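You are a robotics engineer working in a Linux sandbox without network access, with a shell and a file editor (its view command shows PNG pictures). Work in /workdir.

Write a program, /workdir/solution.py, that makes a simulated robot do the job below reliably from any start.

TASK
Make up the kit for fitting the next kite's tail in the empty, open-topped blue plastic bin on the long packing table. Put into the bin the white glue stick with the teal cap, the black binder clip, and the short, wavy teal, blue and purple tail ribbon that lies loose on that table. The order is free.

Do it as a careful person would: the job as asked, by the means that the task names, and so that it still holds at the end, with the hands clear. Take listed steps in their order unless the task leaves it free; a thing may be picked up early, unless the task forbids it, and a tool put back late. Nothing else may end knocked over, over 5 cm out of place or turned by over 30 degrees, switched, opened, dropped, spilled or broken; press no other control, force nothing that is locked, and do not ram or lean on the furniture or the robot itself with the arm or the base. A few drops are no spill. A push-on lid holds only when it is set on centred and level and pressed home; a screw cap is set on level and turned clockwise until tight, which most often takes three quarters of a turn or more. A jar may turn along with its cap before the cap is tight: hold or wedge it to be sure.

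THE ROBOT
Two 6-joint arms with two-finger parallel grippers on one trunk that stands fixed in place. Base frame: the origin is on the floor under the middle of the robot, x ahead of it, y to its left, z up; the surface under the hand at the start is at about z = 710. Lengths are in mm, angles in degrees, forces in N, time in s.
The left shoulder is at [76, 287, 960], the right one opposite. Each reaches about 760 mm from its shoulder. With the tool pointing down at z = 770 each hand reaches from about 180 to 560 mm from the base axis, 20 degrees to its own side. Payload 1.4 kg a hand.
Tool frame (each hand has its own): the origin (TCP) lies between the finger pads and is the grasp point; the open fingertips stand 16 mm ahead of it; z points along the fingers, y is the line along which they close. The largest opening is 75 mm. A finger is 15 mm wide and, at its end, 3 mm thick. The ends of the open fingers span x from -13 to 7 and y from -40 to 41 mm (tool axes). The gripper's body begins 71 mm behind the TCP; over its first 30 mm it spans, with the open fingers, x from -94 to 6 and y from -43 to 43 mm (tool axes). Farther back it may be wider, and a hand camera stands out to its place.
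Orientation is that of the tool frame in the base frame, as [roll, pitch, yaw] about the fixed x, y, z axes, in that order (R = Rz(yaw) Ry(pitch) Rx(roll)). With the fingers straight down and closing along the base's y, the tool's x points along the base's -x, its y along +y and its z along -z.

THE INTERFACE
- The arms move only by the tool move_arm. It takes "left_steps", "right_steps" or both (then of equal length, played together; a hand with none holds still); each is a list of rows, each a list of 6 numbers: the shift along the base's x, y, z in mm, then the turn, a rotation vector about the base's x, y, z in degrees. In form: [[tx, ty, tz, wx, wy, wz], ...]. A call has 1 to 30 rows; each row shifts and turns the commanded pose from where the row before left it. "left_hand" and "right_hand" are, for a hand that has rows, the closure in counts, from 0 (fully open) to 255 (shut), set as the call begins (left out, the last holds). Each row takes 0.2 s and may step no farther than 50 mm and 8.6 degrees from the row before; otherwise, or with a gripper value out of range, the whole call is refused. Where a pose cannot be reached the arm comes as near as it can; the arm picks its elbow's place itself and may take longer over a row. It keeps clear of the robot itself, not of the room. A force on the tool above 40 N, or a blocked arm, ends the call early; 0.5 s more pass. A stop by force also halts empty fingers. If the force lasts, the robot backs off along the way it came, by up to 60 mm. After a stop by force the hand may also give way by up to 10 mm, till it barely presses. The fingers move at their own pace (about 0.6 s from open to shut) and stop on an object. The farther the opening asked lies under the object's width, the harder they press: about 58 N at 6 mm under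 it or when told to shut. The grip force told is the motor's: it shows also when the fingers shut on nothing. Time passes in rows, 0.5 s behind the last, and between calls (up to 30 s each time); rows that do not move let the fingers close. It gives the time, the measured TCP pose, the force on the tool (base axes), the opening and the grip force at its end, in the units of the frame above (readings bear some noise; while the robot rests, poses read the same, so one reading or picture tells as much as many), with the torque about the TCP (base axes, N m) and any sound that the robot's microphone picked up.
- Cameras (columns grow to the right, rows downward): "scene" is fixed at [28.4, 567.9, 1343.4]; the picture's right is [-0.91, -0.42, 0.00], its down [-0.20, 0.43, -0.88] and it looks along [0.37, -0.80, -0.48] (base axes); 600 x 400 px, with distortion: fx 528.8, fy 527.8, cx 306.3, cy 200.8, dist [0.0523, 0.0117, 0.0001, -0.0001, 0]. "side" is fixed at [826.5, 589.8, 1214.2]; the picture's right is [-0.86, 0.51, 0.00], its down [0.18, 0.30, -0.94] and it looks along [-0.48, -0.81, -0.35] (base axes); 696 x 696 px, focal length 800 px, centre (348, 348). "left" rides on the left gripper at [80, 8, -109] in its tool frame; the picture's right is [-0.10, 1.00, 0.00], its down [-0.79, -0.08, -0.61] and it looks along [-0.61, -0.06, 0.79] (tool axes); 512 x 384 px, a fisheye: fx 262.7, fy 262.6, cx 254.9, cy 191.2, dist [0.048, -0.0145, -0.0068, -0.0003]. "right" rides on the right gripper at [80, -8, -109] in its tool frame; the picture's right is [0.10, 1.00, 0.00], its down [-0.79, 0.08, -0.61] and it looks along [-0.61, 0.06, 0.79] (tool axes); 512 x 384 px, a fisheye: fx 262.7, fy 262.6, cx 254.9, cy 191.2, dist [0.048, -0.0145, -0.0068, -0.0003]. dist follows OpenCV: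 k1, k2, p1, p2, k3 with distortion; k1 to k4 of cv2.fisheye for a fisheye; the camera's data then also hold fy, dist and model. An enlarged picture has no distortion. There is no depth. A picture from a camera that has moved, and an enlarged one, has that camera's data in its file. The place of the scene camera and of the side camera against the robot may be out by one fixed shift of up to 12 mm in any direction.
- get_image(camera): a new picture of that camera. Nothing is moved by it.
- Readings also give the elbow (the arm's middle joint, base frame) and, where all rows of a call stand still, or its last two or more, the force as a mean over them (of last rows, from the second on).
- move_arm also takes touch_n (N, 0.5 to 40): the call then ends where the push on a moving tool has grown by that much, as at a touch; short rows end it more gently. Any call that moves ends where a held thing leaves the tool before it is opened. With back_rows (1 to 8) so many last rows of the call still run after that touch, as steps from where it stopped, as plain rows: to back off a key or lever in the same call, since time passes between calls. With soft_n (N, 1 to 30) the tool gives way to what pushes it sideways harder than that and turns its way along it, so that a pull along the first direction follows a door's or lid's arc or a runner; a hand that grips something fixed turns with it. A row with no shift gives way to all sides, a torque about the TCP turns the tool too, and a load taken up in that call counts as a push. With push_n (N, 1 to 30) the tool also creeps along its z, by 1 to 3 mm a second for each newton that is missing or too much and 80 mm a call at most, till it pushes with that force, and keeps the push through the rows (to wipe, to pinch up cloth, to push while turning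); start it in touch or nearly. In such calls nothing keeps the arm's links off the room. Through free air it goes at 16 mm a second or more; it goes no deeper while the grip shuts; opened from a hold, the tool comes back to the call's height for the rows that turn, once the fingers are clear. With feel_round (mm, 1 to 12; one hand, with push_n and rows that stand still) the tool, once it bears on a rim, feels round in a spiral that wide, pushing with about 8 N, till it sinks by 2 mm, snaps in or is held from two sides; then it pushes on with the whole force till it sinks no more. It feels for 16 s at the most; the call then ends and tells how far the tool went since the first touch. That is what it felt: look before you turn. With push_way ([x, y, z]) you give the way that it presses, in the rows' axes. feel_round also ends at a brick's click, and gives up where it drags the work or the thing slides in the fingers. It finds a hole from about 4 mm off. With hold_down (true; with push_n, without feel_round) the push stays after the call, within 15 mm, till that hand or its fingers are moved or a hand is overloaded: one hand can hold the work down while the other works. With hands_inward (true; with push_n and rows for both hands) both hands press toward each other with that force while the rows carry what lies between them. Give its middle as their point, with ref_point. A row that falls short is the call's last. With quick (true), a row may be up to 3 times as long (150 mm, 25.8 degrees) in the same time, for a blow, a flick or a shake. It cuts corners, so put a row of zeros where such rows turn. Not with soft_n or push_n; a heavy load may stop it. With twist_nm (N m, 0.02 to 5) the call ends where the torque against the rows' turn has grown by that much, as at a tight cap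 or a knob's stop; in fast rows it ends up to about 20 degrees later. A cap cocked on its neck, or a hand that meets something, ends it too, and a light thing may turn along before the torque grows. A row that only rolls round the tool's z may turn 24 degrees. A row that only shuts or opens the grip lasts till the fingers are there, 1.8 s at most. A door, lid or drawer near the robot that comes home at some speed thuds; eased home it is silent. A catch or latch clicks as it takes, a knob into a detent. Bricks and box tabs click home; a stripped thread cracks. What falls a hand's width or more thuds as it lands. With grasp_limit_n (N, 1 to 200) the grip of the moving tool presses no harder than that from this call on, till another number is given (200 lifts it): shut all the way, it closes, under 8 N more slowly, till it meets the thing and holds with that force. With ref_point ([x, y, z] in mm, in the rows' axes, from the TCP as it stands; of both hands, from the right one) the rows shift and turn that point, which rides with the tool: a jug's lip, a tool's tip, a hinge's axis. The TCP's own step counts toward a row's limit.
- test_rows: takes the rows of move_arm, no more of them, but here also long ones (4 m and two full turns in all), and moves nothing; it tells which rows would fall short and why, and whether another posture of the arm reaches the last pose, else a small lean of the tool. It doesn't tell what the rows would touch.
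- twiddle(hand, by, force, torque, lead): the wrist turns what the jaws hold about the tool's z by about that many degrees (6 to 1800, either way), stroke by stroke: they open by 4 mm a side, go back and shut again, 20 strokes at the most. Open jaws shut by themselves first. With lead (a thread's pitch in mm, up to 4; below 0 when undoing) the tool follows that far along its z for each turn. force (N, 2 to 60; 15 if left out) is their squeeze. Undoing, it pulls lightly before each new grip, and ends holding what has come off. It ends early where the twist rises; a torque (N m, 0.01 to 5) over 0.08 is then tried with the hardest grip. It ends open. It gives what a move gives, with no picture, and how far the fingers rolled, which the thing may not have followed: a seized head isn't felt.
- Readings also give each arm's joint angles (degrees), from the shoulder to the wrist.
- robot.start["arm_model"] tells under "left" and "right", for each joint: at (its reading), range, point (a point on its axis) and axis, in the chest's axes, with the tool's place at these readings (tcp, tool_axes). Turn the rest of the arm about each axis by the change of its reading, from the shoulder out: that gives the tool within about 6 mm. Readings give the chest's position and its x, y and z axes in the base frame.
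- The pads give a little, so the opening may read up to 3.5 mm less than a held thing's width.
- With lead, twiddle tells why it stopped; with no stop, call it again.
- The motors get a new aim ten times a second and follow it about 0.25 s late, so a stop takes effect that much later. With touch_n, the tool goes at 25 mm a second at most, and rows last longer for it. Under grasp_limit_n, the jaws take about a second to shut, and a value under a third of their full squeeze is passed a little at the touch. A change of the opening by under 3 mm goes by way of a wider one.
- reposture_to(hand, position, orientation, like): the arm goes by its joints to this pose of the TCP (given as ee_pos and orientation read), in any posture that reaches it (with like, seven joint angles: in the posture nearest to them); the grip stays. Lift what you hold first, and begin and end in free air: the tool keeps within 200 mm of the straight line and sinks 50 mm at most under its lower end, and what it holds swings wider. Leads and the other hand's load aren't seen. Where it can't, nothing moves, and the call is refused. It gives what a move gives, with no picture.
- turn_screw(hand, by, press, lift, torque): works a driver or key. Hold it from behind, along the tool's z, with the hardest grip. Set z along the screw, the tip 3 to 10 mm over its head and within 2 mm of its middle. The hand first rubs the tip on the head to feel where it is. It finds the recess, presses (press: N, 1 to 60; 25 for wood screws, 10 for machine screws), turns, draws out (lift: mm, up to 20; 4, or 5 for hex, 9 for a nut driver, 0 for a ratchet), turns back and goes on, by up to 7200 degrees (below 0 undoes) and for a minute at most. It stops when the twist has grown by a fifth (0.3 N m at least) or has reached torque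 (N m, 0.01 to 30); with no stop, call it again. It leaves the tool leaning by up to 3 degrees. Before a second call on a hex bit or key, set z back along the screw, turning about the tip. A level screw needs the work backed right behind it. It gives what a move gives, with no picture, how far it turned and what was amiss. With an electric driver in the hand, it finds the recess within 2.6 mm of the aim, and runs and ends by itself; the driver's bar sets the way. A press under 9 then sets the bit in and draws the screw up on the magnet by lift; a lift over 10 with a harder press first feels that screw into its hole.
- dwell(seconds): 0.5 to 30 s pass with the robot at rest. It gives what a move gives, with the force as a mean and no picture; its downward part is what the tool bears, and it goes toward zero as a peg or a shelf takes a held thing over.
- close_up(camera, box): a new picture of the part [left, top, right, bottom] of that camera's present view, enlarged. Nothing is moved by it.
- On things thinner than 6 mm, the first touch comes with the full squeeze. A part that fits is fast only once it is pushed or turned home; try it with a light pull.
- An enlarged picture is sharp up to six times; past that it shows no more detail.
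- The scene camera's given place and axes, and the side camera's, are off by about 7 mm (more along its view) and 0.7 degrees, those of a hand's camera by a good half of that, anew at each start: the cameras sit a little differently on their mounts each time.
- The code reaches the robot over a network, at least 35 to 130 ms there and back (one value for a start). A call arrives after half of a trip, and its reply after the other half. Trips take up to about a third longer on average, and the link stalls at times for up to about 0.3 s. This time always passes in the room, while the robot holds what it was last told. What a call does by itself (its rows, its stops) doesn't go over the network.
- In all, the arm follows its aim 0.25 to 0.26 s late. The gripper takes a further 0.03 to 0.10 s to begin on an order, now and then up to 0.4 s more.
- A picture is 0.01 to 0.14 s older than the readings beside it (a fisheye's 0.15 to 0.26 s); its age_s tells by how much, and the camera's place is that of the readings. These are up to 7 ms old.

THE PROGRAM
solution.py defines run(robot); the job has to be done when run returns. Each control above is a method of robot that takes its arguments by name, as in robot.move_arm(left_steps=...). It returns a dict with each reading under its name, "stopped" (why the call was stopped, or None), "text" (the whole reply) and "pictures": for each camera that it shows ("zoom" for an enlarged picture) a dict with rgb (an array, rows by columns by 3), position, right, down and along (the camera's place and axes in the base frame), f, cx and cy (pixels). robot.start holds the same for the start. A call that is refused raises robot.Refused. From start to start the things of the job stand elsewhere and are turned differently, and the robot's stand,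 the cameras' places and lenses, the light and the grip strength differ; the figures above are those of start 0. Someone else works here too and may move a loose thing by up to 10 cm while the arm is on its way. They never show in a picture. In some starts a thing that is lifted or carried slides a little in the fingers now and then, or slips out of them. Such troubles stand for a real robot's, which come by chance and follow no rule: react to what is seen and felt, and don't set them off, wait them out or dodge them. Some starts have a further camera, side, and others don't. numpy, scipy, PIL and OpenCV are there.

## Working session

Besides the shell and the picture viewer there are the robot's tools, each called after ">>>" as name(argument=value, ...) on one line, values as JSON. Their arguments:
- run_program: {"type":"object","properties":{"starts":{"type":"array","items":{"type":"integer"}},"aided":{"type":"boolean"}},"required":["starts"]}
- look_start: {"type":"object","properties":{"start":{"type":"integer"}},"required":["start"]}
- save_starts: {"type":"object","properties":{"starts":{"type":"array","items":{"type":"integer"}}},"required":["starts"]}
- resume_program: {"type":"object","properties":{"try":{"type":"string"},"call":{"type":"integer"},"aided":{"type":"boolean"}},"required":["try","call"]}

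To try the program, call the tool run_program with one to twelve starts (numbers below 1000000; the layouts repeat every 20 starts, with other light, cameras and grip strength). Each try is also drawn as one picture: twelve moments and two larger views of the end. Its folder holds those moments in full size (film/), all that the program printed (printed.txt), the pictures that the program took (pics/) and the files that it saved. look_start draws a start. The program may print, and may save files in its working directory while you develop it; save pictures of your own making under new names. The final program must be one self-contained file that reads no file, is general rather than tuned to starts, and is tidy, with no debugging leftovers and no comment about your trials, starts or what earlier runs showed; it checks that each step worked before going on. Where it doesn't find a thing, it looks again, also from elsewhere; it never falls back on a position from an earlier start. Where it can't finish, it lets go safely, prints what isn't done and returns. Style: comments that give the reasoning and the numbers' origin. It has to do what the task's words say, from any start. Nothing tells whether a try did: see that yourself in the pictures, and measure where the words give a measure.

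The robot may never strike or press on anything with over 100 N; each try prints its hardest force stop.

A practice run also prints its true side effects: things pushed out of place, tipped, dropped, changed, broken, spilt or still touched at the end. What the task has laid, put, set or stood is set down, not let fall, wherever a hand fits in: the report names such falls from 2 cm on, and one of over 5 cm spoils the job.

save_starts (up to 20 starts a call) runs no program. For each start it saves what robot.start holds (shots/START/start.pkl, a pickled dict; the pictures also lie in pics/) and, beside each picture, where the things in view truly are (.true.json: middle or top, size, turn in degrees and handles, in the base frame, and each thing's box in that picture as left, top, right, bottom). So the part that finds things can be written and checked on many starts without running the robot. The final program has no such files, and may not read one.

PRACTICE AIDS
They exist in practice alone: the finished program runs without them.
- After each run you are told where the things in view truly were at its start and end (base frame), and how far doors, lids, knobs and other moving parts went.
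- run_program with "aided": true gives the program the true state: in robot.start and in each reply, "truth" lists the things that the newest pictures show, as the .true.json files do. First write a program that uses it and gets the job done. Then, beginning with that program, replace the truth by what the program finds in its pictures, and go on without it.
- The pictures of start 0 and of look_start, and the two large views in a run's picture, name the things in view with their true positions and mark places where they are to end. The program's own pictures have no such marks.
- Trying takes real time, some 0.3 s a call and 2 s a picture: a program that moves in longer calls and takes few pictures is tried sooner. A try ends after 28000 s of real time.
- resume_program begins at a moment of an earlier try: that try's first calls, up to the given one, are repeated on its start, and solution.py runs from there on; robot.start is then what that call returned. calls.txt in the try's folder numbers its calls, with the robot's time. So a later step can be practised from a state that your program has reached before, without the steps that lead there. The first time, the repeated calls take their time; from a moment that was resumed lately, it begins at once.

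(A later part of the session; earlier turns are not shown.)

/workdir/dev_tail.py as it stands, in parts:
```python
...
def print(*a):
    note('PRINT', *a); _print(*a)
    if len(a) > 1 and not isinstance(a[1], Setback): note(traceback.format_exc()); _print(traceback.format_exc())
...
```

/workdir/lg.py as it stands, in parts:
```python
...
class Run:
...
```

```bash
cd /workdir; python3 - <<'E'
from lg import *
import collections
for d in sorted(glob.glob('runs/01[123]_*')):
    r=Run(d.split('/')[1]); c=collections.defaultdict(list)
    for k,e in enumerate(r.calls):
        if e[0]=='move_arm':
            for l in e[2]['text'].split('\n'):
                if not l.startswith(('left_','right_','t:','chest')) and 'rows' not in l[:22]: c[l[:230]].append(k)
    print(d,dict(c))
E
```

```text
runs/011_start0 {"left joints allow a turn about the tool's z of: [100.0, -150.0]": [1, 27, 95, 177, 261], "right joints allow a turn about the tool's z of: [90.0, -160.0]": [2], "right joints allow a turn about the tool's z of: [30.0, -210.0]": [4], "right joints allow a turn about the tool's z of: [80.0, -160.0]": [6], "right joints allow a turn about the tool's z of: [110.0, -130.0]": [8], "right joints allow a turn about the tool's z of: [180.0, -60.0]": [10], "right joints allow a turn about the tool's z of: [170.0, -70.0]": [12], "right joints allow a turn about the tool's z of: [150.0, -100.0]": [14, 28, 256], "left joints allow a turn about the tool's z of: [160.0, -90.0]": [15], "left joints allow a turn about the tool's z of: [210.0, -30.0]": [17], "left joints allow a turn about the tool's z of: [160.0, -80.0]": [19], "left joints allow a turn about the tool's z of: [130.0, -110.0]": [21], "left joints allow a turn about the tool's z of: [60.0, -180.0]": [23, 145, 147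, 157, 162, 164], "left joints allow a turn about the tool's z of: [70.0, -170.0]": [25], "right joints allow a turn about the tool's z of: [10.0, -230.0]": [29, 31, 32, 33, 34, 35, 36, 37, 38, 39, 40, 42, 43, 44, 45, 47, 48, 49, 51, 52, 53, 54, 55, 56, 57, 58, 59, 60, 61, 181, 182, 183, 208, 209, 210, 211, 212], "right joints allow a turn about the tool's z of: [30.0, -40.0]": [63, 65, 89, 90, 91], "right joints allow a turn about the tool's z of: [30.0, -50.0]": [66, 68, 69, 70, 71, 72, 73, 79, 80, 81, 84, 86, 87, 88], "right joints allow a turn about the tool's z of: [20.0, -50.0]": [67, 74, 75, 76, 78, 82, 85], "right joints allow a turn about the tool's z of: [40.0, -40.0]": [93], "right joints allow a turn about the tool's z of: [140.0, -100.0]": [94, 178, 251], "left joints allow a turn about the tool's z of: [220.0, -20.0]": [96, 105], "left joints allow a turn about the tool's z of: [220.0, -10.0]": [98, 99, 100, 101, 102, 103, 104, 106, 107, 109, 110, 111, 112, 114, 115, 116, 118, 119, 120, 121, 122, 123, 124, 125, 126, 127, 128, 130], "left joints allow a turn about the tool's z of: [60.0, -20.0]": [131, 134, 136, 172], "left joints allow a turn about the tool's z of: [50.0, -20.0]": [133, 174, 176], "left joints allow a turn about the tool's z of: [60.0, -30.0]": [135, 137, 138, 139, 142, 146, 158, 166, 167, 168, 169, 170, 171, 173], "left joints allow a turn about the tool's z of: [60.0, -40.0]": [140, 141, 143, 144, 161, 163], "left joints allow a turn about the tool's z of: [50.0, -40.0]": [148, 156], "left joints allow a turn about the tool's z of: [50.0, -30.0]": [149, 150, 155], "left joints allow a turn about the tool's z of: [50.0, -50.0]": [151], "left joints allow a turn about the tool's z of: [50.0, -180.0]": [152, 154], "left joints allow a turn about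 the tool's z of: [60.0, -50.0]": [159, 165], "right joints allow a turn about the tool's z of: [10.0, -70.0]": [179], "right joints allow a turn about the tool's z of: [0.0, -230.0]": [184, 185, 186, 187, 188, 189, 190, 192, 193, 194, 195, 196, 197, 199, 200, 201, 203, 204, 205, 206, 207], "right joints allow a turn about the tool's z of: [10.0, -80.0]": [213], "right joints allow a turn about the tool's z of: [100.0, -140.0]": [215, 217, 218, 228, 238, 242, 243, 244, 245, 246, 247, 248, 250], "right joints allow a turn about the tool's z of: [90.0, -140.0]": [219, 220, 221, 222, 223, 224, 225, 226, 227, 229, 230, 231, 232, 234, 235, 236, 237, 240, 241], "right joints allow a turn about the tool's z of: [80.0, -150.0]": [252], "right joints allow a turn about the tool's z of: [120.0, -110.0]": [254], "left joints allow a turn about the tool's z of: [150.0, -90.0]": [257], "left joints allow a turn about the tool's z of: [110.0, -120.0]": [259]}
runs/011_start1 {"left joints allow a turn about the tool's z of: [100.0, -150.0]": [1, 27], "right joints allow a turn about the tool's z of: [90.0, -160.0]": [2], "right joints allow a turn about the tool's z of: [30.0, -210.0]": [4, 241, 267, 293], "right joints allow a turn about the tool's z of: [80.0, -160.0]": [6, 143, 243, 269, 295, 321], "right joints allow a turn about the tool's z of: [110.0, -130.0]": [8, 145, 245, 271, 297, 323], "right joints allow a turn about the tool's z of: [180.0, -60.0]": [10, 147, 247, 273, 299, 325], "right joints allow a turn about the tool's z of: [170.0, -70.0]": [12, 149, 249, 275, 301, 327], "right joints allow a turn about the tool's z of: [150.0, -100.0]": [14, 28, 97, 98, 138, 151, 165, 238, 251, 277, 303, 329, 349], "left joints allow a turn about the tool's z of: [160.0, -90.0]": [15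], "left joints allow a turn about the tool's z of: [210.0, -30.0]": [17, 154, 254, 280, 306, 332], "left joints allow a turn about the tool's z of: [160.0, -80.0]": [19, 152, 252, 278, 304, 330], "left joints allow a turn about the tool's z of: [130.0, -110.0]": [21, 284, 336, 350], "left joints allow a turn about the tool's z of: [60.0, -180.0]": [23, 160, 260], "left joints allow a turn about the tool's z of: [70.0, -170.0]": [25, 262, 314, 340], "right joints allow a turn about the tool's z of: [160.0, -80.0]": [29, 31, 32, 33, 34, 35, 36, 37, 38, 39, 40, 42, 43, 44, 45, 47, 48, 49, 51, 52, 53, 54, 55, 56, 57, 58, 59, 60, 61], "right joints allow a turn about the tool's z of: [100.0, -130.0]": [63, 65, 66, 67, 68, 69, 70, 71, 72, 73, 74, 75, 76, 77, 79, 80, 81, 82, 83, 84, 86, 87, 88, 89, 90, 91, 92, 93, 94, 96], "right joints allow a turn about the tool's z of: [140.0, -90.0]": [99, 101, 102, 103, 104, 105, 106, 107, 108, 109, 110, 112, 113, 114, 115, 116, 118, 119, 120, 122, 123, 124, 125, 126, 127, 128, 129, 130, 131, 132], 'right hand out of reach, approached as far as the arm can: row 4 (row 4: joint 4 at its end (1 is at the shoulder); short by 9.0 mm and 0.0 degrees)': [134], "right joints allow a turn about the tool's z of: [10.0, -90.0]": [134, 135, 136, 137], 'right hand out of reach, approached as far as the arm can: row 1 (row 1: joint 4 at its end (1 is at the shoulder); short by 6.0 mm and 1.0 degrees)': [135, 136], "right joints allow a turn about the tool's z of: [90.0, -150.0]": [139, 209, 210, 211, 212, 213, 214, 215, 216, 217, 218, 220, 221, 222, 223, 224, 226, 239, 265, 291, 317], "right joints allow a turn about the tool's z of: [30.0, -200.0]": [141, 319], "left joints allow a turn about the tool's z of: [160.0, -70.0]": [156, 256, 282, 308, 334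], "left joints allow a turn about the tool's z of: [130.0, -100.0]": [158, 258, 310], "left joints allow a turn about the tool's z of: [70.0, -160.0]": [162, 288], "left joints allow a turn about the tool's z of: [80.0, -120.0]": [164, 316], "right joints allow a turn about the tool's z of: [20.0, -220.0]": [166, 168, 169, 170, 171, 172, 173, 174, 175, 176, 177, 179, 180, 181, 182, 183, 184, 185, 187, 188, 189, 191, 192, 193, 194, 195, 196, 197, 198, 199, 200, 201], "right joints allow a turn about the tool's z of: [90.0, -140.0]": [203, 205, 206, 207, 208, 227, 228, 229, 230, 231, 232, 233, 234, 235, 237], "left joints allow a turn about the tool's z of: [70.0, -110.0]": [264], "left joints allow a turn about the tool's z of: [60.0, -170.0]": [286, 312, 338], "left joints allow a turn about the tool's z of: [80.0, -110.0]": [290, 342], "right joints allow a turn about the tool's z of: [100.0, -140.0]": [343], "right joints allow a turn about the tool's z of: [140.0, -100.0]": [345], "right joints allow a turn about the tool's z of: [60.0, -10.0]": [347], "left joints allow a turn about the tool's z of: [90.0, -130.0]": [352]}
runs/011_start2 {"left joints allow a turn about the tool's z of: [100.0, -150.0]": [1, 87, 153, 214, 279, 351, 432, 514], "right joints allow a turn about the tool's z of: [90.0, -160.0]": [2, 128, 189, 254], "right joints allow a turn about the tool's z of: [30.0, -210.0]": [4, 64, 130, 191, 256], "right joints allow a turn about the tool's z of: [80.0, -160.0]": [6, 29, 31, 57, 58, 59, 60, 62, 66, 132, 155, 157, 184, 185, 186, 187, 193, 258], "right joints allow a turn about the tool's z of: [110.0, -130.0]": [8, 68, 134, 195, 260], "right joints allow a turn about the tool's z of: [180.0, -60.0]": [10, 70, 136, 197, 262], "right joints allow a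 turn about the tool's z of: [170.0, -70.0]": [12, 72, 138, 199, 264], "right joints allow a turn about the tool's z of: [150.0, -100.0]": [14, 28, 61, 127, 140, 154, 188, 266, 280, 350, 433, 500, 507], "left joints allow a turn about the tool's z of: [160.0, -90.0]": [15], "left joints allow a turn about the tool's z of: [210.0, -30.0]": [17, 77, 143, 204], "left joints allow a turn about the tool's z of: [160.0, -80.0]": [19, 79, 145, 206, 271], "left joints allow a turn about the tool's z of: [130.0, -110.0]": [21, 81, 147, 208, 273], "left joints allow a turn about the tool's z of: [60.0, -180.0]": [23, 83, 149, 210, 275], "left joints allow a turn about the tool's z of: [70.0, -170.0]": [25, 85, 151, 212, 277], "left joints allow a turn about the tool's z of: [100.0, -140.0]": [27], "right joints allow a turn about the tool's z of: [80.0, -150.0]": [32, 33, 34, 35, 36, 37, 38, 39, 40, 42, 43, 48, 49, 50, 51, 52, 53, 54, 55, 56, 158, 159, 160, 161, 162, 163, 164, 165, 166, 168, 169, 170, 172, 173, 174, 175, 176, 177, 178, 179, 180, 181, 182, 183, 319, 321, 345, 346, 347, 349, 501], "right joints allow a turn about the tool's z of: [80.0, -110.0]": [44, 45, 46], "right joints allow a turn about the tool's z of: [80.0, -90.0]": [47], "right joints allow a turn about the tool's z of: [140.0, -100.0]": [74, 88, 201, 215, 253], "left joints allow a turn about the tool's z of: [150.0, -90.0]": [75, 141, 202, 267], "right joints allow a turn about the tool's z of: [240.0, 0.0]": [89, 92, 93, 96, 100, 115, 116, 117, 120, 125, 126, 281, 283, 284, 285, 286, 287, 288, 289, 290, 291, 292, 294, 295, 296, 297, 298, 299, 300, 301, 303, 304, 305, 307, 308, 309, 310, 311, 312, 313, 314, 315, 316, 317], "right joints allow a turn about the tool's z of: [230.0, 0.0]": [91, 94, 95, 97,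 98, 99, 119, 121, 122, 123, 124, 216, 218, 220, 224, 226, 227, 241, 247], "right joints allow a turn about the tool's z of: [230.0, -10.0]": [102, 103, 104, 105, 106, 107, 108, 109, 111, 112, 113, 114, 118, 219, 221, 222, 223, 225, 229, 230, 231, 232, 233, 234, 235, 237, 238, 239, 240, 242, 243, 244, 245, 246, 248, 249, 250, 251, 252], "left joints allow a turn about the tool's z of: [200.0, -30.0]": [269], "right joints allow a turn about the tool's z of: [90.0, -150.0]": [322, 323, 324, 325, 326, 327, 328, 329, 330, 331, 332, 334, 335, 336, 337, 338, 340, 341, 342, 343, 344], "left joints allow a turn about the tool's z of: [30.0, -210.0]": [352, 354, 355, 356, 357, 358, 359, 360, 361, 362, 363, 365, 366, 367, 368, 370, 371, 372, 374, 375, 376, 377, 378, 379, 380, 381, 382, 383, 384, 386], "left joints allow a turn about the tool's z of: [60.0, -20.0]": [387, 389, 390, 391, 393, 394, 395, 396, 397, 398, 399, 400, 401, 402, 403, 404, 405, 406, 407, 408, 409, 411, 412, 413, 414, 417, 418, 419, 420, 421, 422, 423, 424, 425, 426, 427, 428, 429, 431], "left joints allow a turn about the tool's z of: [60.0, -30.0]": [392, 415], "right joints allow a turn about the tool's z of: [100.0, -140.0]": [434, 436, 437, 438, 439, 440, 441, 442, 443, 444, 445, 447, 448, 449, 451, 452, 453, 455, 456, 457, 458, 459, 460, 461, 462, 463, 464, 465], "right joints allow a turn about the tool's z of: [90.0, -140.0]": [467, 469, 470, 471, 472, 473, 474, 475, 476, 477, 478, 479, 480, 481, 483, 484, 485, 486, 487, 489, 490, 491, 492, 493, 494, 495, 496, 497, 499], "right joints allow a turn about the tool's z of: [120.0, -110.0]": [503], "right joints allow a turn about the tool's z of: [40.0, -40.0]": [505], "left joints allow a turn about the tool's z of: [150.0, -80.0]": [508], "left joints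 allow a turn about the tool's z of: [10.0, -40.0]": [510], "left joints allow a turn about the tool's z of: [110.0, -120.0]": [512]}
runs/011_start3 {"left joints allow a turn about the tool's z of: [100.0, -150.0]": [1, 27, 28, 98, 99, 176, 259], "right joints allow a turn about the tool's z of: [90.0, -160.0]": [2], "right joints allow a turn about the tool's z of: [30.0, -210.0]": [4], "right joints allow a turn about the tool's z of: [80.0, -160.0]": [6], "right joints allow a turn about the tool's z of: [110.0, -130.0]": [8], "right joints allow a turn about the tool's z of: [180.0, -60.0]": [10], "right joints allow a turn about the tool's z of: [170.0, -70.0]": [12], "right joints allow a turn about the tool's z of: [150.0, -100.0]": [14, 177, 247, 252], "left joints allow a turn about the tool's z of: [160.0, -90.0]": [15], "left joints allow a turn about the tool's z of: [210.0, -30.0]": [17], "left joints allow a turn about the tool's z of: [160.0, -80.0]": [19], "left joints allow a turn about the tool's z of: [130.0, -110.0]": [21], "left joints allow a turn about the tool's z of: [60.0, -180.0]": [23], "left joints allow a turn about the tool's z of: [70.0, -170.0]": [25], "left joints allow a turn about the tool's z of: [170.0, -60.0]": [29, 31, 32, 33, 34, 35, 36, 37, 38, 39, 40, 43, 44, 45, 46, 47, 49, 50, 51, 53, 54, 55, 56, 57, 58, 59, 60, 61, 62, 63], "left joints allow a turn about the tool's z of: [170.0, -70.0]": [42], "left joints allow a turn about the tool's z of: [140.0, -90.0]": [65, 67, 68, 69, 70, 71, 72, 73, 74, 75, 76, 77, 78, 79, 81, 82, 83, 84, 85, 87, 88, 89, 90, 91, 92, 93, 94, 95, 97, 253], "left joints allow a turn about the tool's z of: [20.0, -220.0]": [100, 102, 103, 104, 105, 106, 107, 108, 109, 110, 111, 113, 114, 115, 116, 118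, 119, 120, 122, 123, 124, 125, 126, 127, 128, 129, 130, 131, 132, 134], "left joints allow a turn about the tool's z of: [50.0, -20.0]": [135, 137, 138, 139, 140, 141, 142, 155, 167, 168, 169, 171, 172, 173, 175], "left joints allow a turn about the tool's z of: [50.0, -30.0]": [143, 144, 145, 147, 150, 152, 153, 156, 164, 165, 166, 170], "left joints allow a turn about the tool's z of: [50.0, -40.0]": [146, 148, 151, 157, 158, 161, 162, 163], "left joints allow a turn about the tool's z of: [50.0, -90.0]": [149], "left joints allow a turn about the tool's z of: [50.0, -50.0]": [159], "right joints allow a turn about the tool's z of: [100.0, -130.0]": [178, 180, 181, 182, 183, 184, 185, 186, 187, 188, 189, 191, 192, 193, 194, 195, 197, 198, 199, 201, 202, 203, 204, 205, 206, 207, 208, 209, 210, 211], "right joints allow a turn about the tool's z of: [90.0, -140.0]": [213, 242, 243, 244, 246], "right joints allow a turn about the tool's z of: [90.0, -150.0]": [215, 216, 217, 218, 219, 220, 221, 222, 223, 224, 225, 226, 227, 228, 230, 231, 232, 233, 234, 236, 237, 238, 239, 240, 241], "right joints allow a turn about the tool's z of: [80.0, -150.0]": [248], "right joints allow a turn about the tool's z of: [120.0, -110.0]": [250], "left joints allow a turn about the tool's z of: [40.0, -40.0]": [255], "left joints allow a turn about the tool's z of: [110.0, -130.0]": [257]}
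runs/011_start4 {"left joints allow a turn about the tool's z of: [100.0, -150.0]": [1, 27], "right joints allow a turn about the tool's z of: [90.0, -160.0]": [2], "right joints allow a turn about the tool's z of: [30.0, -210.0]": [4, 70, 207, 307, 333, 359], "right joints allow a turn about the tool's z of: [80.0, -160.0]": [6, 68, 205, 305, 331, 357], "right joints allow a turn about the tool's z of: [110.0, -130.0]": [8], "right joints allow a turn about the tool's z of: [180.0, -60.0]": [10], "right joints allow a turn about the tool's z of: [170.0, -70.0]": [12], "right joints allow a turn about the tool's z of: [150.0, -100.0]": [14, 28], "left joints allow a turn about the tool's z of: [160.0, -90.0]": [15], "left joints allow a turn about the tool's z of: [210.0, -30.0]": [17, 83, 220, 320, 346, 372], "left joints allow a turn about the tool's z of: [160.0, -80.0]": [19, 81, 218, 318, 344, 370], "left joints allow a turn about the tool's z of: [130.0, -110.0]": [21], "left joints allow a turn about the tool's z of: [60.0, -180.0]": [23], "left joints allow a turn about the tool's z of: [70.0, -170.0]": [25], "right joints allow a turn about the tool's z of: [60.0, -180.0]": [29, 31, 32, 33, 34, 35, 36, 37, 38, 39, 40, 42, 43, 44, 45, 46, 47, 48, 50, 51, 52, 54, 55, 56, 57, 58, 59, 60, 61, 62, 63, 64, 66, 95, 97, 98, 99, 100, 101, 102, 103, 104, 105, 106, 108, 109, 110, 111, 112, 113, 114, 116, 117, 118, 120, 121, 122, 123, 124, 125, 126, 127, 128, 129, 130], 'heard: thud': [66], "right joints allow a turn about the tool's z of: [140.0, -110.0]": [67, 80, 94, 163, 164, 203, 204, 217, 231, 304, 317, 343, 369, 387], "right joints allow a turn about the tool's z of: [70.0, -170.0]": [72, 209, 309, 335, 361], "right joints allow a turn about the tool's z of: [100.0,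 -130.0]": [74], "right joints allow a turn about the tool's z of: [170.0, -60.0]": [76, 213, 313, 339, 365], "right joints allow a turn about the tool's z of: [160.0, -80.0]": [78, 215, 315, 341, 367], "left joints allow a turn about the tool's z of: [160.0, -70.0]": [85, 222, 322, 348, 374], "left joints allow a turn about the tool's z of: [130.0, -100.0]": [87, 224, 324, 350, 376], "left joints allow a turn about the tool's z of: [60.0, -170.0]": [89, 226, 326, 352, 378], "left joints allow a turn about the tool's z of: [70.0, -160.0]": [91, 228, 328, 354, 380], "left joints allow a turn about the tool's z of: [100.0, -140.0]": [93, 356, 392], "right joints allow a turn about the tool's z of: [40.0, -50.0]": [132, 134, 156, 159], "right joints allow a turn about the tool's z of: [30.0, -50.0]": [135, 136, 137, 138, 139, 141, 142, 149, 150, 153, 154, 155, 157, 158], "right joints allow a turn about the tool's z of: [20.0, -50.0]": [140, 143, 144, 145, 147, 148, 151], "right joints allow a turn about the tool's z of: [180.0, -50.0]": [160, 162], "right joints allow a turn about the tool's z of: [0.0, -50.0]": [165, 167, 168, 195, 196, 237], "right joints allow a turn about the tool's z of: [0.0, -60.0]": [169, 193, 194, 238, 239, 240, 257, 258, 259], "right joints allow a turn about the tool's z of: [0.0, -70.0]": [170, 171, 172, 191, 192, 241, 242, 245, 255, 256], "right joints allow a turn about the tool's z of: [0.0, -90.0]": [173, 174, 247, 254], "right joints allow a turn about the tool's z of: [0.0, -100.0]": [175, 187, 248, 250], "right joints allow a turn about the tool's z of: [0.0, -230.0]": [176, 178, 179, 180, 181, 183, 184, 185], "right joints allow a turn about the tool's z of: [0.0, -80.0]": [188, 189, 190, 243, 246, 251, 252], "right joints allow a turn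 about the tool's z of: [0.0, -40.0]": [197], "right joints allow a turn about the tool's z of: [0.0, 0.0]": [199, 200, 201, 202], 'right hand out of reach, approached as far as the arm can: row 1 (row 1: joint 4 at its end (1 is at the shoulder); short by 5.0 mm and 2.0 degrees)': [200], 'right hand out of reach, approached as far as the arm can: row 2 (row 2: joint 4 at its end (1 is at the shoulder); short by 5.0 mm and 2.0 degrees)': [201], "right joints allow a turn about the tool's z of: [100.0, -140.0]": [211, 311, 337, 363], "left joints allow a turn about the tool's z of: [110.0, -140.0]": [230, 330, 382], "right joints allow a turn about the tool's z of: [10.0, -60.0]": [232, 262], "right joints allow a turn about the tool's z of: [10.0, -50.0]": [234, 235, 236, 260, 261, 263, 264], "right joints allow a turn about the tool's z of: [90.0, -150.0]": [266, 268, 269, 270, 271, 272, 273, 274, 275, 276, 277, 278, 279, 280, 281, 282, 283, 285, 286, 289, 291, 293, 294, 295, 296, 297, 298, 299, 300, 301, 303], "right joints allow a turn about the tool's z of: [90.0, -20.0]": [287], "right joints allow a turn about the tool's z of: [90.0, -70.0]": [288], "right joints allow a turn about the tool's z of: [90.0, -30.0]": [290], "right joints allow a turn about the tool's z of: [80.0, -150.0]": [383], "right joints allow a turn about the tool's z of: [120.0, -110.0]": [385], "left joints allow a turn about the tool's z of: [70.0, -80.0]": [388], "left joints allow a turn about the tool's z of: [120.0, -120.0]": [390]}
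< truncated lines 6-16 >
...53, 80, 96, 100, 171, 172, 255, 256, 327], "left joints allow a turn about the tool's z of: [20.0, -210.0]": [34], "left joints allow a turn about the tool's z of: [80.0, -160.0]": [38, 39, 40, 41, 42, 43, 44, 45, 46, 47, 48, 49, 50, 54, 55, 56, 57, 58, 59, 60, 61, 62, 63, 64, 65, 66, 91], "right joints allow a turn about the tool's z of: [70.0, -170.0]": [68], "right joints allow a turn about the tool's z of: [40.0, -200.0]": [70], "right joints allow a turn about the tool's z of: [80.0, -150.0]": [72, 295, 296, 297, 298, 299, 300, 301, 302, 303, 304, 305, 306, 307, 308, 309, 310, 311, 312, 313, 314, 315, 316, 317], "right joints allow a turn about the tool's z of: [90.0, -150.0]": [74, 290, 292, 293, 294, 318, 319, 320, 321, 322, 323, 324], "right joints allow a turn about the tool's z of: [180.0, -50.0]": [76], "right joints allow a turn about the tool's z of: [150.0, -90.0]": [78, 173, 213], "left joints allow a turn about the tool's z of: [140.0, -100.0]": [81, 85], "left joints allow a turn about the tool's z of: [200.0, -40.0]": [83], "left joints allow a turn about the tool's z of: [100.0, -140.0]": [87], "left joints allow a turn about the tool's z of: [70.0, -160.0]": [89], "left joints allow a turn about the tool's z of: [30.0, -10.0]": [97], "right joints allow a turn about the tool's z of: [90.0, -140.0]": [134, 136, 137, 138, 139, 140, 141, 142, 143, 144, 145, 146, 147, 148, 149, 150, 151, 152, 153, 154, 155, 156, 157, 158, 159, 160, 161, 162, 163, 164, 165, 166, 167, 168], "right joints allow a turn about the tool's z of: [10.0, -220.0]": [169], "right joints allow a turn about the tool's z of: [140.0, -90.0]": [174, 175, 176, 177, 178, 179, 180, 181, 182, 183, 184, 185, 186, 187, 188, 190, 191, 192, 193, 194, 195, 196, 197, 198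, 199, 200, 201, 202, 203, 204, 205, 206, 207, 208, 209, 210, 211, 212], "right joints allow a turn about the tool's z of: [20.0, -60.0]": [214, 216, 217, 218, 219, 220, 221, 222, 242, 243, 244, 245, 246, 247, 248, 249, 250, 251, 252], "right joints allow a turn about the tool's z of: [20.0, -50.0]": [223, 224, 225, 226, 227, 228, 229, 230, 231, 232, 233, 234, 235, 236, 237, 238, 239, 240, 241], "right joints allow a turn about the tool's z of: [10.0, -230.0]": [257, 258, 259, 260, 261, 262, 263, 264, 265, 266, 267, 268, 269, 271, 272, 274, 275, 276, 277, 278, 279, 280, 281, 282, 283, 284, 285, 286, 287, 288, 289], "right joints allow a turn about the tool's z of: [10.0, -190.0]": [273]}
runs/013_start47 {"right joints allow a turn about the tool's z of: [90.0, -150.0]": [1], "right joints allow a turn about the tool's z of: [150.0, -100.0]": [2, 17], "left joints allow a turn about the tool's z of: [170.0, -70.0]": [3], "left joints allow a turn about the tool's z of: [100.0, -150.0]": [4, 30, 36], "right joints allow a turn about the tool's z of: [90.0, -160.0]": [5], "right joints allow a turn about the tool's z of: [30.0, -210.0]": [7], "right joints allow a turn about the tool's z of: [80.0, -160.0]": [9], "right joints allow a turn about the tool's z of: [110.0, -130.0]": [11], "right joints allow a turn about the tool's z of: [180.0, -60.0]": [13], "right joints allow a turn about the tool's z of: [170.0, -70.0]": [15, 122, 123], "left joints allow a turn about the tool's z of: [160.0, -90.0]": [18], "left joints allow a turn about the tool's z of: [210.0, -30.0]": [20], "left joints allow a turn about the tool's z of: [160.0, -80.0]": [22], "left joints allow a turn about the tool's z of: [130.0, -110.0]": [24], "left joints allow a turn about the tool's z of: [60.0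, -180.0]": [26], "left joints allow a turn about the tool's z of: [70.0, -170.0]": [28], "right joints allow a turn about the tool's z of: [40.0, -40.0]": [31, 85, 90, 169, 170], "right joints allow a turn about the tool's z of: [140.0, -110.0]": [33, 37, 191, 192], "left joints allow a turn about the tool's z of: [10.0, -10.0]": [34], "right joints allow a turn about the tool's z of: [160.0, -80.0]": [38, 39, 40, 41, 42, 43, 44, 45, 46, 47, 48, 49, 50, 52, 53, 54, 55, 56, 57, 58, 59, 60, 61, 62, 63, 64, 65, 66, 67, 68, 69, 70, 71], "right joints allow a turn about the tool's z of: [20.0, -40.0]": [72, 74, 75, 76, 77, 78, 79, 80, 81, 94, 95, 96, 97, 98, 99, 100, 101, 102, 153, 154, 184, 185, 186, 187, 188], "right joints allow a turn about the tool's z of: [30.0, -40.0]": [82, 83, 91, 92, 93, 103], "right joints allow a turn about the tool's z of: [30.0, -50.0]": [84, 168, 171], "right joints allow a turn about the tool's z of: [60.0, -40.0]": [86], "right joints allow a turn about the tool's z of: [190.0, -40.0]": [87, 88], "right joints allow a turn about the tool's z of: [50.0, -40.0]": [89], "right joints allow a turn about the tool's z of: [60.0, -170.0]": [104], "right joints allow a turn about the tool's z of: [0.0, -20.0]": [105], "right joints allow a turn about the tool's z of: [140.0, -100.0]": [107, 108, 262], "right joints allow a turn about the tool's z of: [160.0, -70.0]": [109, 110, 111, 112, 113, 114, 115, 116, 117, 118, 119, 120, 121, 124, 126, 127, 128, 129, 130, 131, 132, 133, 134, 135, 136, 137, 138, 139, 140, 141, 142, 143, 144, 145, 146, 147, 148, 149, 150], "right joints allow a turn about the tool's z of: [10.0, -40.0]": [151], "right joints allow a turn about the tool's z of: [20.0, -50.0]": [155, 156, 157, 158, 159, 160, 161, 162, 163, 164, 165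, 166, 167, 172, 173, 174, 175, 176, 177, 178, 179, 180, 181, 182, 183], "right joints allow a turn about the tool's z of: [50.0, -30.0]": [189], "right joints allow a turn about the tool's z of: [10.0, -230.0]": [193, 194, 195, 196, 197, 198, 199, 200, 201, 202, 203, 204, 205, 207, 208, 209, 210, 211, 212, 213, 214, 215, 216, 217, 218, 219, 220, 221, 222, 223, 224, 225], "right joints allow a turn about the tool's z of: [100.0, -140.0]": [226, 228, 229, 230, 254, 255, 256, 257, 258, 259], "right joints allow a turn about the tool's z of: [90.0, -140.0]": [231, 232, 233, 234, 235, 236, 237, 238, 239, 240, 241, 242, 243, 244, 245, 246, 247, 248, 249, 250, 251, 252, 253], "right joints allow a turn about the tool's z of: [20.0, -60.0]": [260]}
runs/013_start49 {"right joints allow a turn about the tool's z of: [120.0, -120.0]": [1], "right joints allow a turn about the tool's z of: [150.0, -100.0]": [2, 17, 33, 195, 265], "left joints allow a turn about the tool's z of: [150.0, -90.0]": [3], "left joints allow a turn about the tool's z of: [100.0, -150.0]": [4, 30], "right joints allow a turn about the tool's z of: [90.0, -160.0]": [5], "right joints allow a turn about the tool's z of: [30.0, -210.0]": [7], "right joints allow a turn about the tool's z of: [80.0, -160.0]": [9], "right joints allow a turn about the tool's z of: [110.0, -130.0]": [11], "right joints allow a turn about the tool's z of: [180.0, -60.0]": [13], "right joints allow a turn about the tool's z of: [170.0, -70.0]": [15], "left joints allow a turn about the tool's z of: [160.0, -90.0]": [18], "left joints allow a turn about the tool's z of: [210.0, -30.0]": [20], "left joints allow a turn about the tool's z of: [160.0, -80.0]": [22], "left joints allow a turn about the tool's z of: [130.0, -110.0]": [24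], "left joints allow a turn about the tool's z of: [60.0, -180.0]": [26], "left joints allow a turn about the tool's z of: [70.0, -170.0]": [28], "right joints allow a turn about the tool's z of: [10.0, -20.0]": [31], "left joints allow a turn about the tool's z of: [230.0, 0.0]": [34], "left joints allow a turn about the tool's z of: [100.0, -140.0]": [36, 37, 109, 110], "left joints allow a turn about the tool's z of: [20.0, -220.0]": [38], "left joints allow a turn about the tool's z of: [10.0, -230.0]": [39, 40, 41, 42, 43, 44, 45, 46, 47, 48, 49, 50, 51, 53, 54, 55, 56, 57, 58, 59, 60, 61, 62, 63, 64, 65, 66, 67, 68, 69, 70, 71], "left joints allow a turn about the tool's z of: [60.0, -20.0]": [72, 74, 90, 104, 105, 155, 156, 157, 158, 159, 160, 161, 182, 183, 184, 185, 186], "left joints allow a turn about the tool's z of: [60.0, -30.0]": [75, 76, 77, 78, 79, 80, 81, 82, 83, 84, 85, 91, 92, 93, 94, 95, 96, 97, 98, 99, 100, 101, 102, 103, 162, 163, 164, 166, 167, 168, 178, 179, 180, 181], "left joints allow a turn about the tool's z of: [50.0, -20.0]": [86, 87, 88, 89, 151, 153, 154, 187, 188, 189, 190, 191], "left joints allow a turn about the tool's z of: [30.0, -30.0]": [106], "left joints allow a turn about the tool's z of: [30.0, -10.0]": [107, 192], "left joints allow a turn about the tool's z of: [220.0, -20.0]": [111, 112, 113, 114, 115, 116, 117, 118, 119, 120, 121, 122, 123, 124, 125, 126, 128, 129, 130, 131, 132, 133, 134, 135, 136, 137, 138, 139, 140, 141, 142, 143, 144, 145, 146, 147, 148, 149], "left joints allow a turn about the tool's z of: [90.0, -150.0]": [150], "left joints allow a turn about the tool's z of: [60.0, -40.0]": [165, 173, 175, 176, 177], "left joints allow a turn about the tool's z of: [50.0, -30.0]": [169, 170, 171], "left joints allow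 a turn about the tool's z of: [50.0, -10.0]": [172], "left joints allow a turn about the tool's z of: [60.0, -50.0]": [174], "left joints allow a turn about the tool's z of: [110.0, -140.0]": [194], "right joints allow a turn about the tool's z of: [30.0, -30.0]": [196, 197, 198, 199, 200, 201, 202, 203, 204, 205, 206, 207, 215, 216, 217, 218, 219, 220, 221, 222, 223, 224, 225, 226, 227, 228], "right joints allow a turn about the tool's z of: [20.0, -30.0]": [208, 210], "right joints allow a turn about the tool's z of: [20.0, -40.0]": [211, 212, 213, 214], "right joints allow a turn about the tool's z of: [100.0, -130.0]": [229, 231, 232, 233, 234, 235, 236, 237, 238, 239, 240, 241, 242, 243, 244, 245, 246, 247, 248, 249, 250, 251, 252, 253, 254, 255, 256, 257, 258, 259, 260, 261, 262], "right joints allow a turn about the tool's z of: [20.0, -10.0]": [263]}
```

```bash
cd /workdir; ls; ls runs | tail -20; wc -l src/*.py sol.py; cat build.sh; cat lg.py
```

```text
__pycache__
binwire.py
build.sh
cal_0_100.pkl
cal_0_104.pkl
cal_0_108.pkl
cal_0_114.pkl
cal_1_100.pkl
cal_1_110.pkl
camlib.py
clips.pkl
data.py
det_100.pkl
det_110.pkl
dev.py
dev_tail.py
ed.py
exp.py
feas.py
feas2.py
fitmodel.py
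geo.py
keep_solution.py
kin.py
lag.py
lg.py
mont.py
o1.txt
o2.txt
par.sh
pics
runs
sfm.py
shots
sol.py
solution.py
src
src_bak1
start0
summ.py
t1.py
t10.py
t11.py
t12.py
t13.py
t14.py
t15.py
t16.py
t17.py
t18.py
t19.py
t2.py
t20.py
t21.py
t22.py
t23.py
t24.py
t25.py
t26.py
t27.py
t28.py
t29.py
t3.py
t30.py
t4.py
t5.py
t6.py
t7.py
t8.py
t9.py
tile.py
trk.py
view
009_start0
010_start0
011_start0
011_start1
011_start2
011_start3
011_start4
011_start5
012_start22
012_start24
012_start28
012_start32
012_start35
012_start38
013_start41
013_start42
013_start43
013_start46
013_start47
013_start49
    16 src/p0_head.py
   232 src/p1_geometry.py
    70 src/p2_hand.py
   138 src/p3_calib.py
   453 src/p4_see.py
   306 src/p5_plan.py
   176 src/p6_motion.py
   307 src/p7_job.py
  1686 sol.py
  3384 total
cd /workdir; cat src/p*.py > dev.py; cat dev.py dev_tail.py > solution.py
grep -v '^ *note(' dev.py > sol.py
import pickle,glob,sys,numpy as np
from sol import *
from data import ypr
np.set_printoptions(precision=1,suppress=True,linewidth=220)
def rundir(tag): 
    return sorted(glob.glob(f'/workdir/runs/{tag}' if '_' in str(tag) else f'/workdir/runs/*_start{tag}'))[-1]
class Run:
    def __init__(s,tag):
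        s.dir=rundir(tag); D=pickle.load(open(s.dir+'/log.pkl','rb')); s.D=D; s.log=D['log']; s.start=s.log[0][2]
        s.arms={h:Arm(s.start,h) for h in HANDS}
        for h in HANDS: s.arms[h].errors=D['errors'][h]
        s.calls=[e for e in s.log if e[0]!='note']; s.bin=D['bin'] and Bin(*D['bin']); s.pics=[None]; last=s.start
        for k,e in enumerate(s.calls):
            if e[0]=='move_arm': last=e[2]
            if e[0]=='get_image': s.pics.append((k,e[1]['camera'],e[2],last))
    def view(s,i):
        k,h,r,last=s.pics[i]; v=View(s.arms[h],h,r['pictures'][h],last); classify(v,s.D['wood'][h]); v.truth={t['name']:t for t in r.get('truth',[])}; return v
    def show(s,a,b):
        aim={h:list(read_pose(s.start,h)) for h in HANDS}; k=-1
        for e in s.log:
            if e[0]=='note':
                if a<=k<=b: print('   ',e[1])
                continue
            k+=1
            if e[0]=='move_arm':
                h='left' if 'left_steps' in e[1] else 'right'; rows=e[1][h+'_steps']; r=e[2]
                for row in rows: aim[h]=[aim[h][0]+row[:3],turn(row[3:])@aim[h][1]]
                p,R=read_pose(r,h); q,m=s.arms[h].inverse(p,R); tp,tR=s.arms[h].true_pose(q)
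                if a<=k<=b: print(k,h[0],len(rows),'t',r['t'],tp,ypr(tR),'lag',p-aim[h][0],turn_between(aim[h][1],R),'m %.0f'%m,'F',np.round(r[h+'_contact_force']),'gap',r[h+'_finger_gap'],r['stopped'] or '',[l[:200] for l in r['text'].split('\n') if not l.startswith(('left_','right_','t:','chest')) and 'joints allow' not in l and 'rows' not in l[:22]] or '')
            elif a<=k<=b: print(k,e[0],e[1])
    def sheet(s,idx,out,cols=3,scale=1.0):
        ims=[]
        for i in idx:
            k,h,r,_=s.pics[i]; im=np.ascontiguousarray(np.array(r['pictures'][h]['rgb'],np.uint8)[...,::-1]); im=cv2.resize(im,None,fx=scale,fy=scale,interpolation=cv2.INTER_AREA if scale<1 else cv2.INTER_CUBIC)
            cv2.putText(im,f'p{i} c{k} {h}',(3,14),0,0.5,(0,255,255),1); ims.append(im)
        while len(ims)%cols: ims.append(0*ims[0])
        cv2.imwrite(out,np.vstack([np.hstack(ims[i:i+cols]) for i in range(0,len(ims),cols)]))
if __name__=='__main__':
    r=Run(sys.argv[1])
    if sys.argv[2]=='p': r.sheet(list(map(int,sys.argv[3:])),'view/s.png')
    else: r.show(int(sys.argv[2]),int(sys.argv[3]))
def sheet(items,out='view/s.png',cols=3,scale=1):
    ims=[]
    for tag,idx in items:
        r=Run(str(tag))
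        for i in idx:
            k,h,rep,_=r.pics[i]; im=np.ascontiguousarray(np.array(rep['pictures'][h]['rgb'],np.uint8)[...,::-1]); cv2.putText(im,f'{tag} p{i} {h}',(3,14),0,0.5,(0,255,255),1); ims.append(cv2.resize(im,None,fx=scale,fy=scale,interpolation=cv2.INTER_AREA))
    while len(ims)%cols: ims.append(0*ims[0])
    cv2.imwrite(out,np.vstack([np.hstack(ims[i:i+cols]) for i in range(0,len(ims),cols)]))
```

```bash
cd /workdir; cat src/p0*.py src/p1*.py
```

```text
"""Put the binder clip, the tail ribbon and the glue stick into the blue bin.

The motors' readings are off by degrees, so the hand cameras first survey the
table and calibrate both arms from their own pictures. Each thing is then found
by fitting its shape to the pictures, looked at again from close by, picked up,
carried along a path checked against a model of the hand, and set down on the
bin's floor. The stick goes last because, standing in the bin, it would be in
the hand's way. Lengths are in mm, angles in degrees, forces in N.
"""
from itertools import combinations, product

import cv2
import numpy as np
from scipy.optimize import minimize
from scipy.spatial.transform import Rotation


# ------------------------------------------------------------------ geometry

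TABLE = 710.0                       # height of the table top, from the task
DOWN = np.diag([-1.0, 1.0, -1.0])   # fingers straight down, closing along y
UP = np.array([0.0, 0.0, 1.0])
HANDS = ('right', 'left')
SIDE = {'left': 1, 'right': -1}
OPEN = 75.0                         # widest opening
TIP = 16.0                          # fingertips ahead of the TCP


def turn(vector):
    """Rotation matrices of rotation vectors in degrees, of any leading shape."""
    vector = np.radians(np.asarray(vector, float))
    flat = Rotation.from_rotvec(vector.reshape(-1, 3)).as_matrix()
    return flat.reshape(vector.shape[:-1] + (3, 3))


def turn_between(R_from, R_to):
    return Rotation.from_matrix(R_to @ R_from.T).as_rotvec(degrees=True)


def about(axis, angle):
    return turn(np.multiply.outer(angle, np.eye(3)[axis]))


def attitude(yaw, pitch=0.0, roll=0.0):
    """Tool axes. At yaw 0 the camera is on the robot's side of the fingers;
    pitch points the fingers away from the camera's side and keeps both tips
    level; roll leans the hand along the closing line."""
    return about(2, yaw) @ about(1, -np.asarray(pitch)) @ about(0, roll) @ DOWN


def heading(yaw):
    return np.array([np.cos(np.radians(yaw)), np.sin(np.radians(yaw)), 0.0])


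def bearing(vector):
    return np.degrees(np.arctan2(vector[..., 1], vector[..., 0]))


def norm(vector):
    return np.sqrt(np.einsum('...i,...i', vector, vector))


def unit(vector):
    return vector / (norm(vector)[..., None] + 1e-12)


def apply(R, vector):
    return np.einsum('...ij,...j->...i', R, vector)


def squared_up(R):
    """The nearest true rotation to axes that were given rounded."""
    u, _, v = np.linalg.svd(R)
    return u @ v


def read_pose(reply, hand):
    angles = reply[hand + '_orientation']
    return (np.array(reply[hand + '_ee_pos'], float),
            Rotation.from_euler('xyz', angles, degrees=True).as_matrix())


class Arm:
    """Kinematics of one arm, and the errors between its read and true poses."""

    def __init__(self, start, hand):
        model = start['arm_model'][hand]
        real = [i for i, axis in enumerate(model['axis']) if norm(axis) > 0.5]
        chest = np.array(start['chest axes']).T
        origin = np.array(start['chest position'])
        self.at = np.array(model['at'])[real]
        self.range = np.array(model['range'])[real]
        self.points = np.array(model['point'])[real] @ chest.T + origin
        self.axes = unit(np.array(model['axis'])[real] @ chest.T)
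        self.tcp = chest @ model['tcp'] + origin
        self.tool = squared_up(chest @ np.array(model['tool_axes']).T)

        # The link lengths are taken from a posture with the upper arm upright,
        # the forearm ahead and the tool pointing down.
        p, R, joints, axes = self.chain(np.array([0.0, 0, 90, 90, 90, 0]))
        self.signs = np.sign([axes[0][2], axes[4][0], axes[5][2]])
        self.base = joints[0][:2]
        self.shoulder = np.array([joints[1][0] - joints[0][0], joints[1][2]])
        self.upper = norm((joints[2] - joints[1])[[0, 2]])
        ahead, up = (joints[3] - joints[2])[[0, 2]]
        self.fore = np.hypot(ahead, up)
        self.crank = np.degrees(np.arctan2(ahead, up))
        wrist = np.array([joints[5][0], joints[5][1], joints[4][2]])
        self.link = joints[3][2] - wrist[2]
        self.wrist_to_tcp = R.T @ (p - wrist)

        # Joint offsets (6), shift of the base (3), shift and turn of the
        # camera on its mount (3 + 3). calibrate() fills them in.
        self.errors = np.zeros(15)
        picture = start['pictures'][hand]
        p, R = read_pose(start, hand)
        axes = np.array([picture['right'], picture['down'], picture['along']]).T
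        self.mount = R.T @ (picture['position'] - p), R.T @ squared_up(axes)
        self.mishaps = []   # tool poses at which taking or setting down went wrong

    def chain(self, q):
        R, shift, joints, axes = np.eye(3), np.zeros(3), [], []
        for i, (point, axis) in enumerate(zip(self.points, self.axes)):
            joints.append(apply(R, point) + shift)
            axes.append(apply(R, axis))
            step = turn(np.multiply.outer(q[..., i] - self.at[i], axis))
            shift = apply(R, point - apply(step, point)) + shift
            R = R @ step
        return apply(R, self.tcp) + shift, R @ self.tool, joints, axes

    def forward(self, q):
        return self.chain(q)[:2]

    def inverse(self, p, R):
        """Elbow-up joint angles, and the degrees left to the nearest limit."""
        wrist = p - R @ self.wrist_to_tcp
        out = wrist[..., :2] - self.base
        swing = np.arctan2(out[..., 1], out[..., 0])
        local = about(2, -np.degrees(swing)) @ R
        x, z = local[..., 0], local[..., 2]
        lean = np.arctan2(z[..., 0], -z[..., 2])
        side = np.arcsin(np.clip(z[..., 1], -1, 1))
        ahead = x[..., 0] * np.cos(lean) + x[..., 2] * np.sin(lean)
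        along = x[..., 0] * np.sin(lean) - x[..., 2] * np.cos(lean)
        spin = np.arctan2(along * np.sin(side) - x[..., 1] * np.cos(side), -ahead)
        u = norm(out) - self.link * np.sin(lean) - self.shoulder[0]
        v = wrist[..., 2] + self.link * np.cos(lean) - self.shoulder[1]
        span = np.hypot(u, v)
        cosine = (span ** 2 - self.upper ** 2 - self.fore ** 2) / (2 * self.upper * self.fore)
        bend = np.arccos(np.clip(cosine, -1, 1))
        lift = np.degrees(np.arctan2(u, v) - np.arctan2(
            self.fore * np.sin(bend), self.upper + self.fore * np.cos(bend)))
        elbow = np.degrees(bend) - self.crank + 90
        q = np.stack([self.signs[0] * np.degrees(swing), lift, elbow,
                      180 - np.degrees(lean) - lift - elbow,
                      90 + self.signs[1] * np.degrees(side),
                      self.signs[2] * np.degrees(spin)], -1)
        margin = np.minimum(q - self.range[:, 0], self.range[:, 1] - q).min(-1)
        # Within 15 degrees of straight the elbow leaves no reach for corrections.
        straight = np.where(cosine < 1, np.degrees(bend), self.upper + self.fore - span)
        return q, np.minimum(margin, straight - 15)

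    def true_pose(self, q, errors=None):
        errors = self.errors if errors is None else errors
        p, R = self.forward(q + errors[:6])
        return p + errors[6:9], R

    def joints_for(self, p, R):
        """Joint readings at which the tool truly has this pose, and their margin."""
        q, margin = self.inverse(p - self.errors[6:9], R)
        q = q - self.errors[:6]
        within = np.minimum(q - self.range[:, 0], self.range[:, 1] - q).min(-1)
        return q, np.minimum(margin, within)

    def dislike(self, p, R):
        """Up to 10 for each mishap within some 25 mm and 20 degrees of these poses."""
        return sum(10 * np.exp(-(norm(p - there) / 25) ** 2 - 4 * ((R - axes) ** 2).sum((-1, -2)))
                   for there, axes in self.mishaps)

    def camera_on_tool(self, errors=None):
        errors = self.errors if errors is None else errors
        offset, axes = self.mount
        return offset + axes @ errors[9:12], turn(errors[12:15]) @ axes

    def camera_pose(self, q, errors=None):
        p, R = self.true_pose(q, errors)
        offset, axes = self.camera_on_tool(errors)
        return p + R @ offset, R @ axes


class View:
    """A picture of a hand's fisheye camera with the joint readings beside it."""

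    def __init__(self, arm, hand, picture, reply):
        self.arm, self.hand = arm, hand
        self.rgb = np.asarray(picture['rgb'], np.uint8)
        self.focal = np.array([picture['f'], picture['fy']])
        self.centre = np.array([picture['cx'], picture['cy']])
        self.dist = picture['dist']
        self.q = arm.inverse(*read_pose(reply, hand))[0]
        self.gap = reply[hand + '_finger_gap']
        self.evidence = {}
        self.place()

    def place(self):
        self.position, self.axes = self.arm.camera_pose(self.q)

    def stretch(self, angle):
        k, a = self.dist, angle * angle
        return 1 + a * (k[0] + a * (k[1] + a * (k[2] + a * k[3])))

    def pixels(self, local):
        """Pixels of points given in the camera's own axes."""
        aside = np.hypot(local[..., 0], local[..., 1]) + 1e-6
        angle = np.arctan2(aside, local[..., 2])
        # The lens's polynomial folds back beyond the picture's corners.
        radius = np.where(angle < 1.25, angle * self.stretch(angle), 5.0)
        return local[..., :2] * (radius / aside)[..., None] * self.focal + self.centre

    def project(self, points):
        return self.pixels((points - self.position) @ self.axes)

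    def local_rays(self, pixels):
        plane = (pixels - self.centre) / self.focal
        angle = radius = norm(plane)
        for _ in range(6):
            angle = radius / self.stretch(angle)
        return np.concatenate([unit(plane) * np.sin(angle)[..., None],
                               np.cos(angle)[..., None]], -1)

    def rays(self, pixels):
        return self.local_rays(pixels) @ self.axes.T

    def on_level(self, pixels, height):
        rays = self.rays(pixels)
        reach = (height - self.position[2]) / np.minimum(rays[..., 2], -1e-3)
        return self.position + rays * reach[..., None]

    def sample(self, image, points):
        """An image of this view, resampled at a 2-D array of points."""
        at = self.project(points).astype(np.float32)
        return cv2.remap(image, at[..., 0], at[..., 1], cv2.INTER_LINEAR)


def level_grid(x_range, y_range, height, step):
    x, y = np.meshgrid(np.arange(*x_range, step), np.arange(*y_range, step), indexing='ij')
    return np.stack([x, y, np.full(x.shape, height)], -1).astype(float)
```

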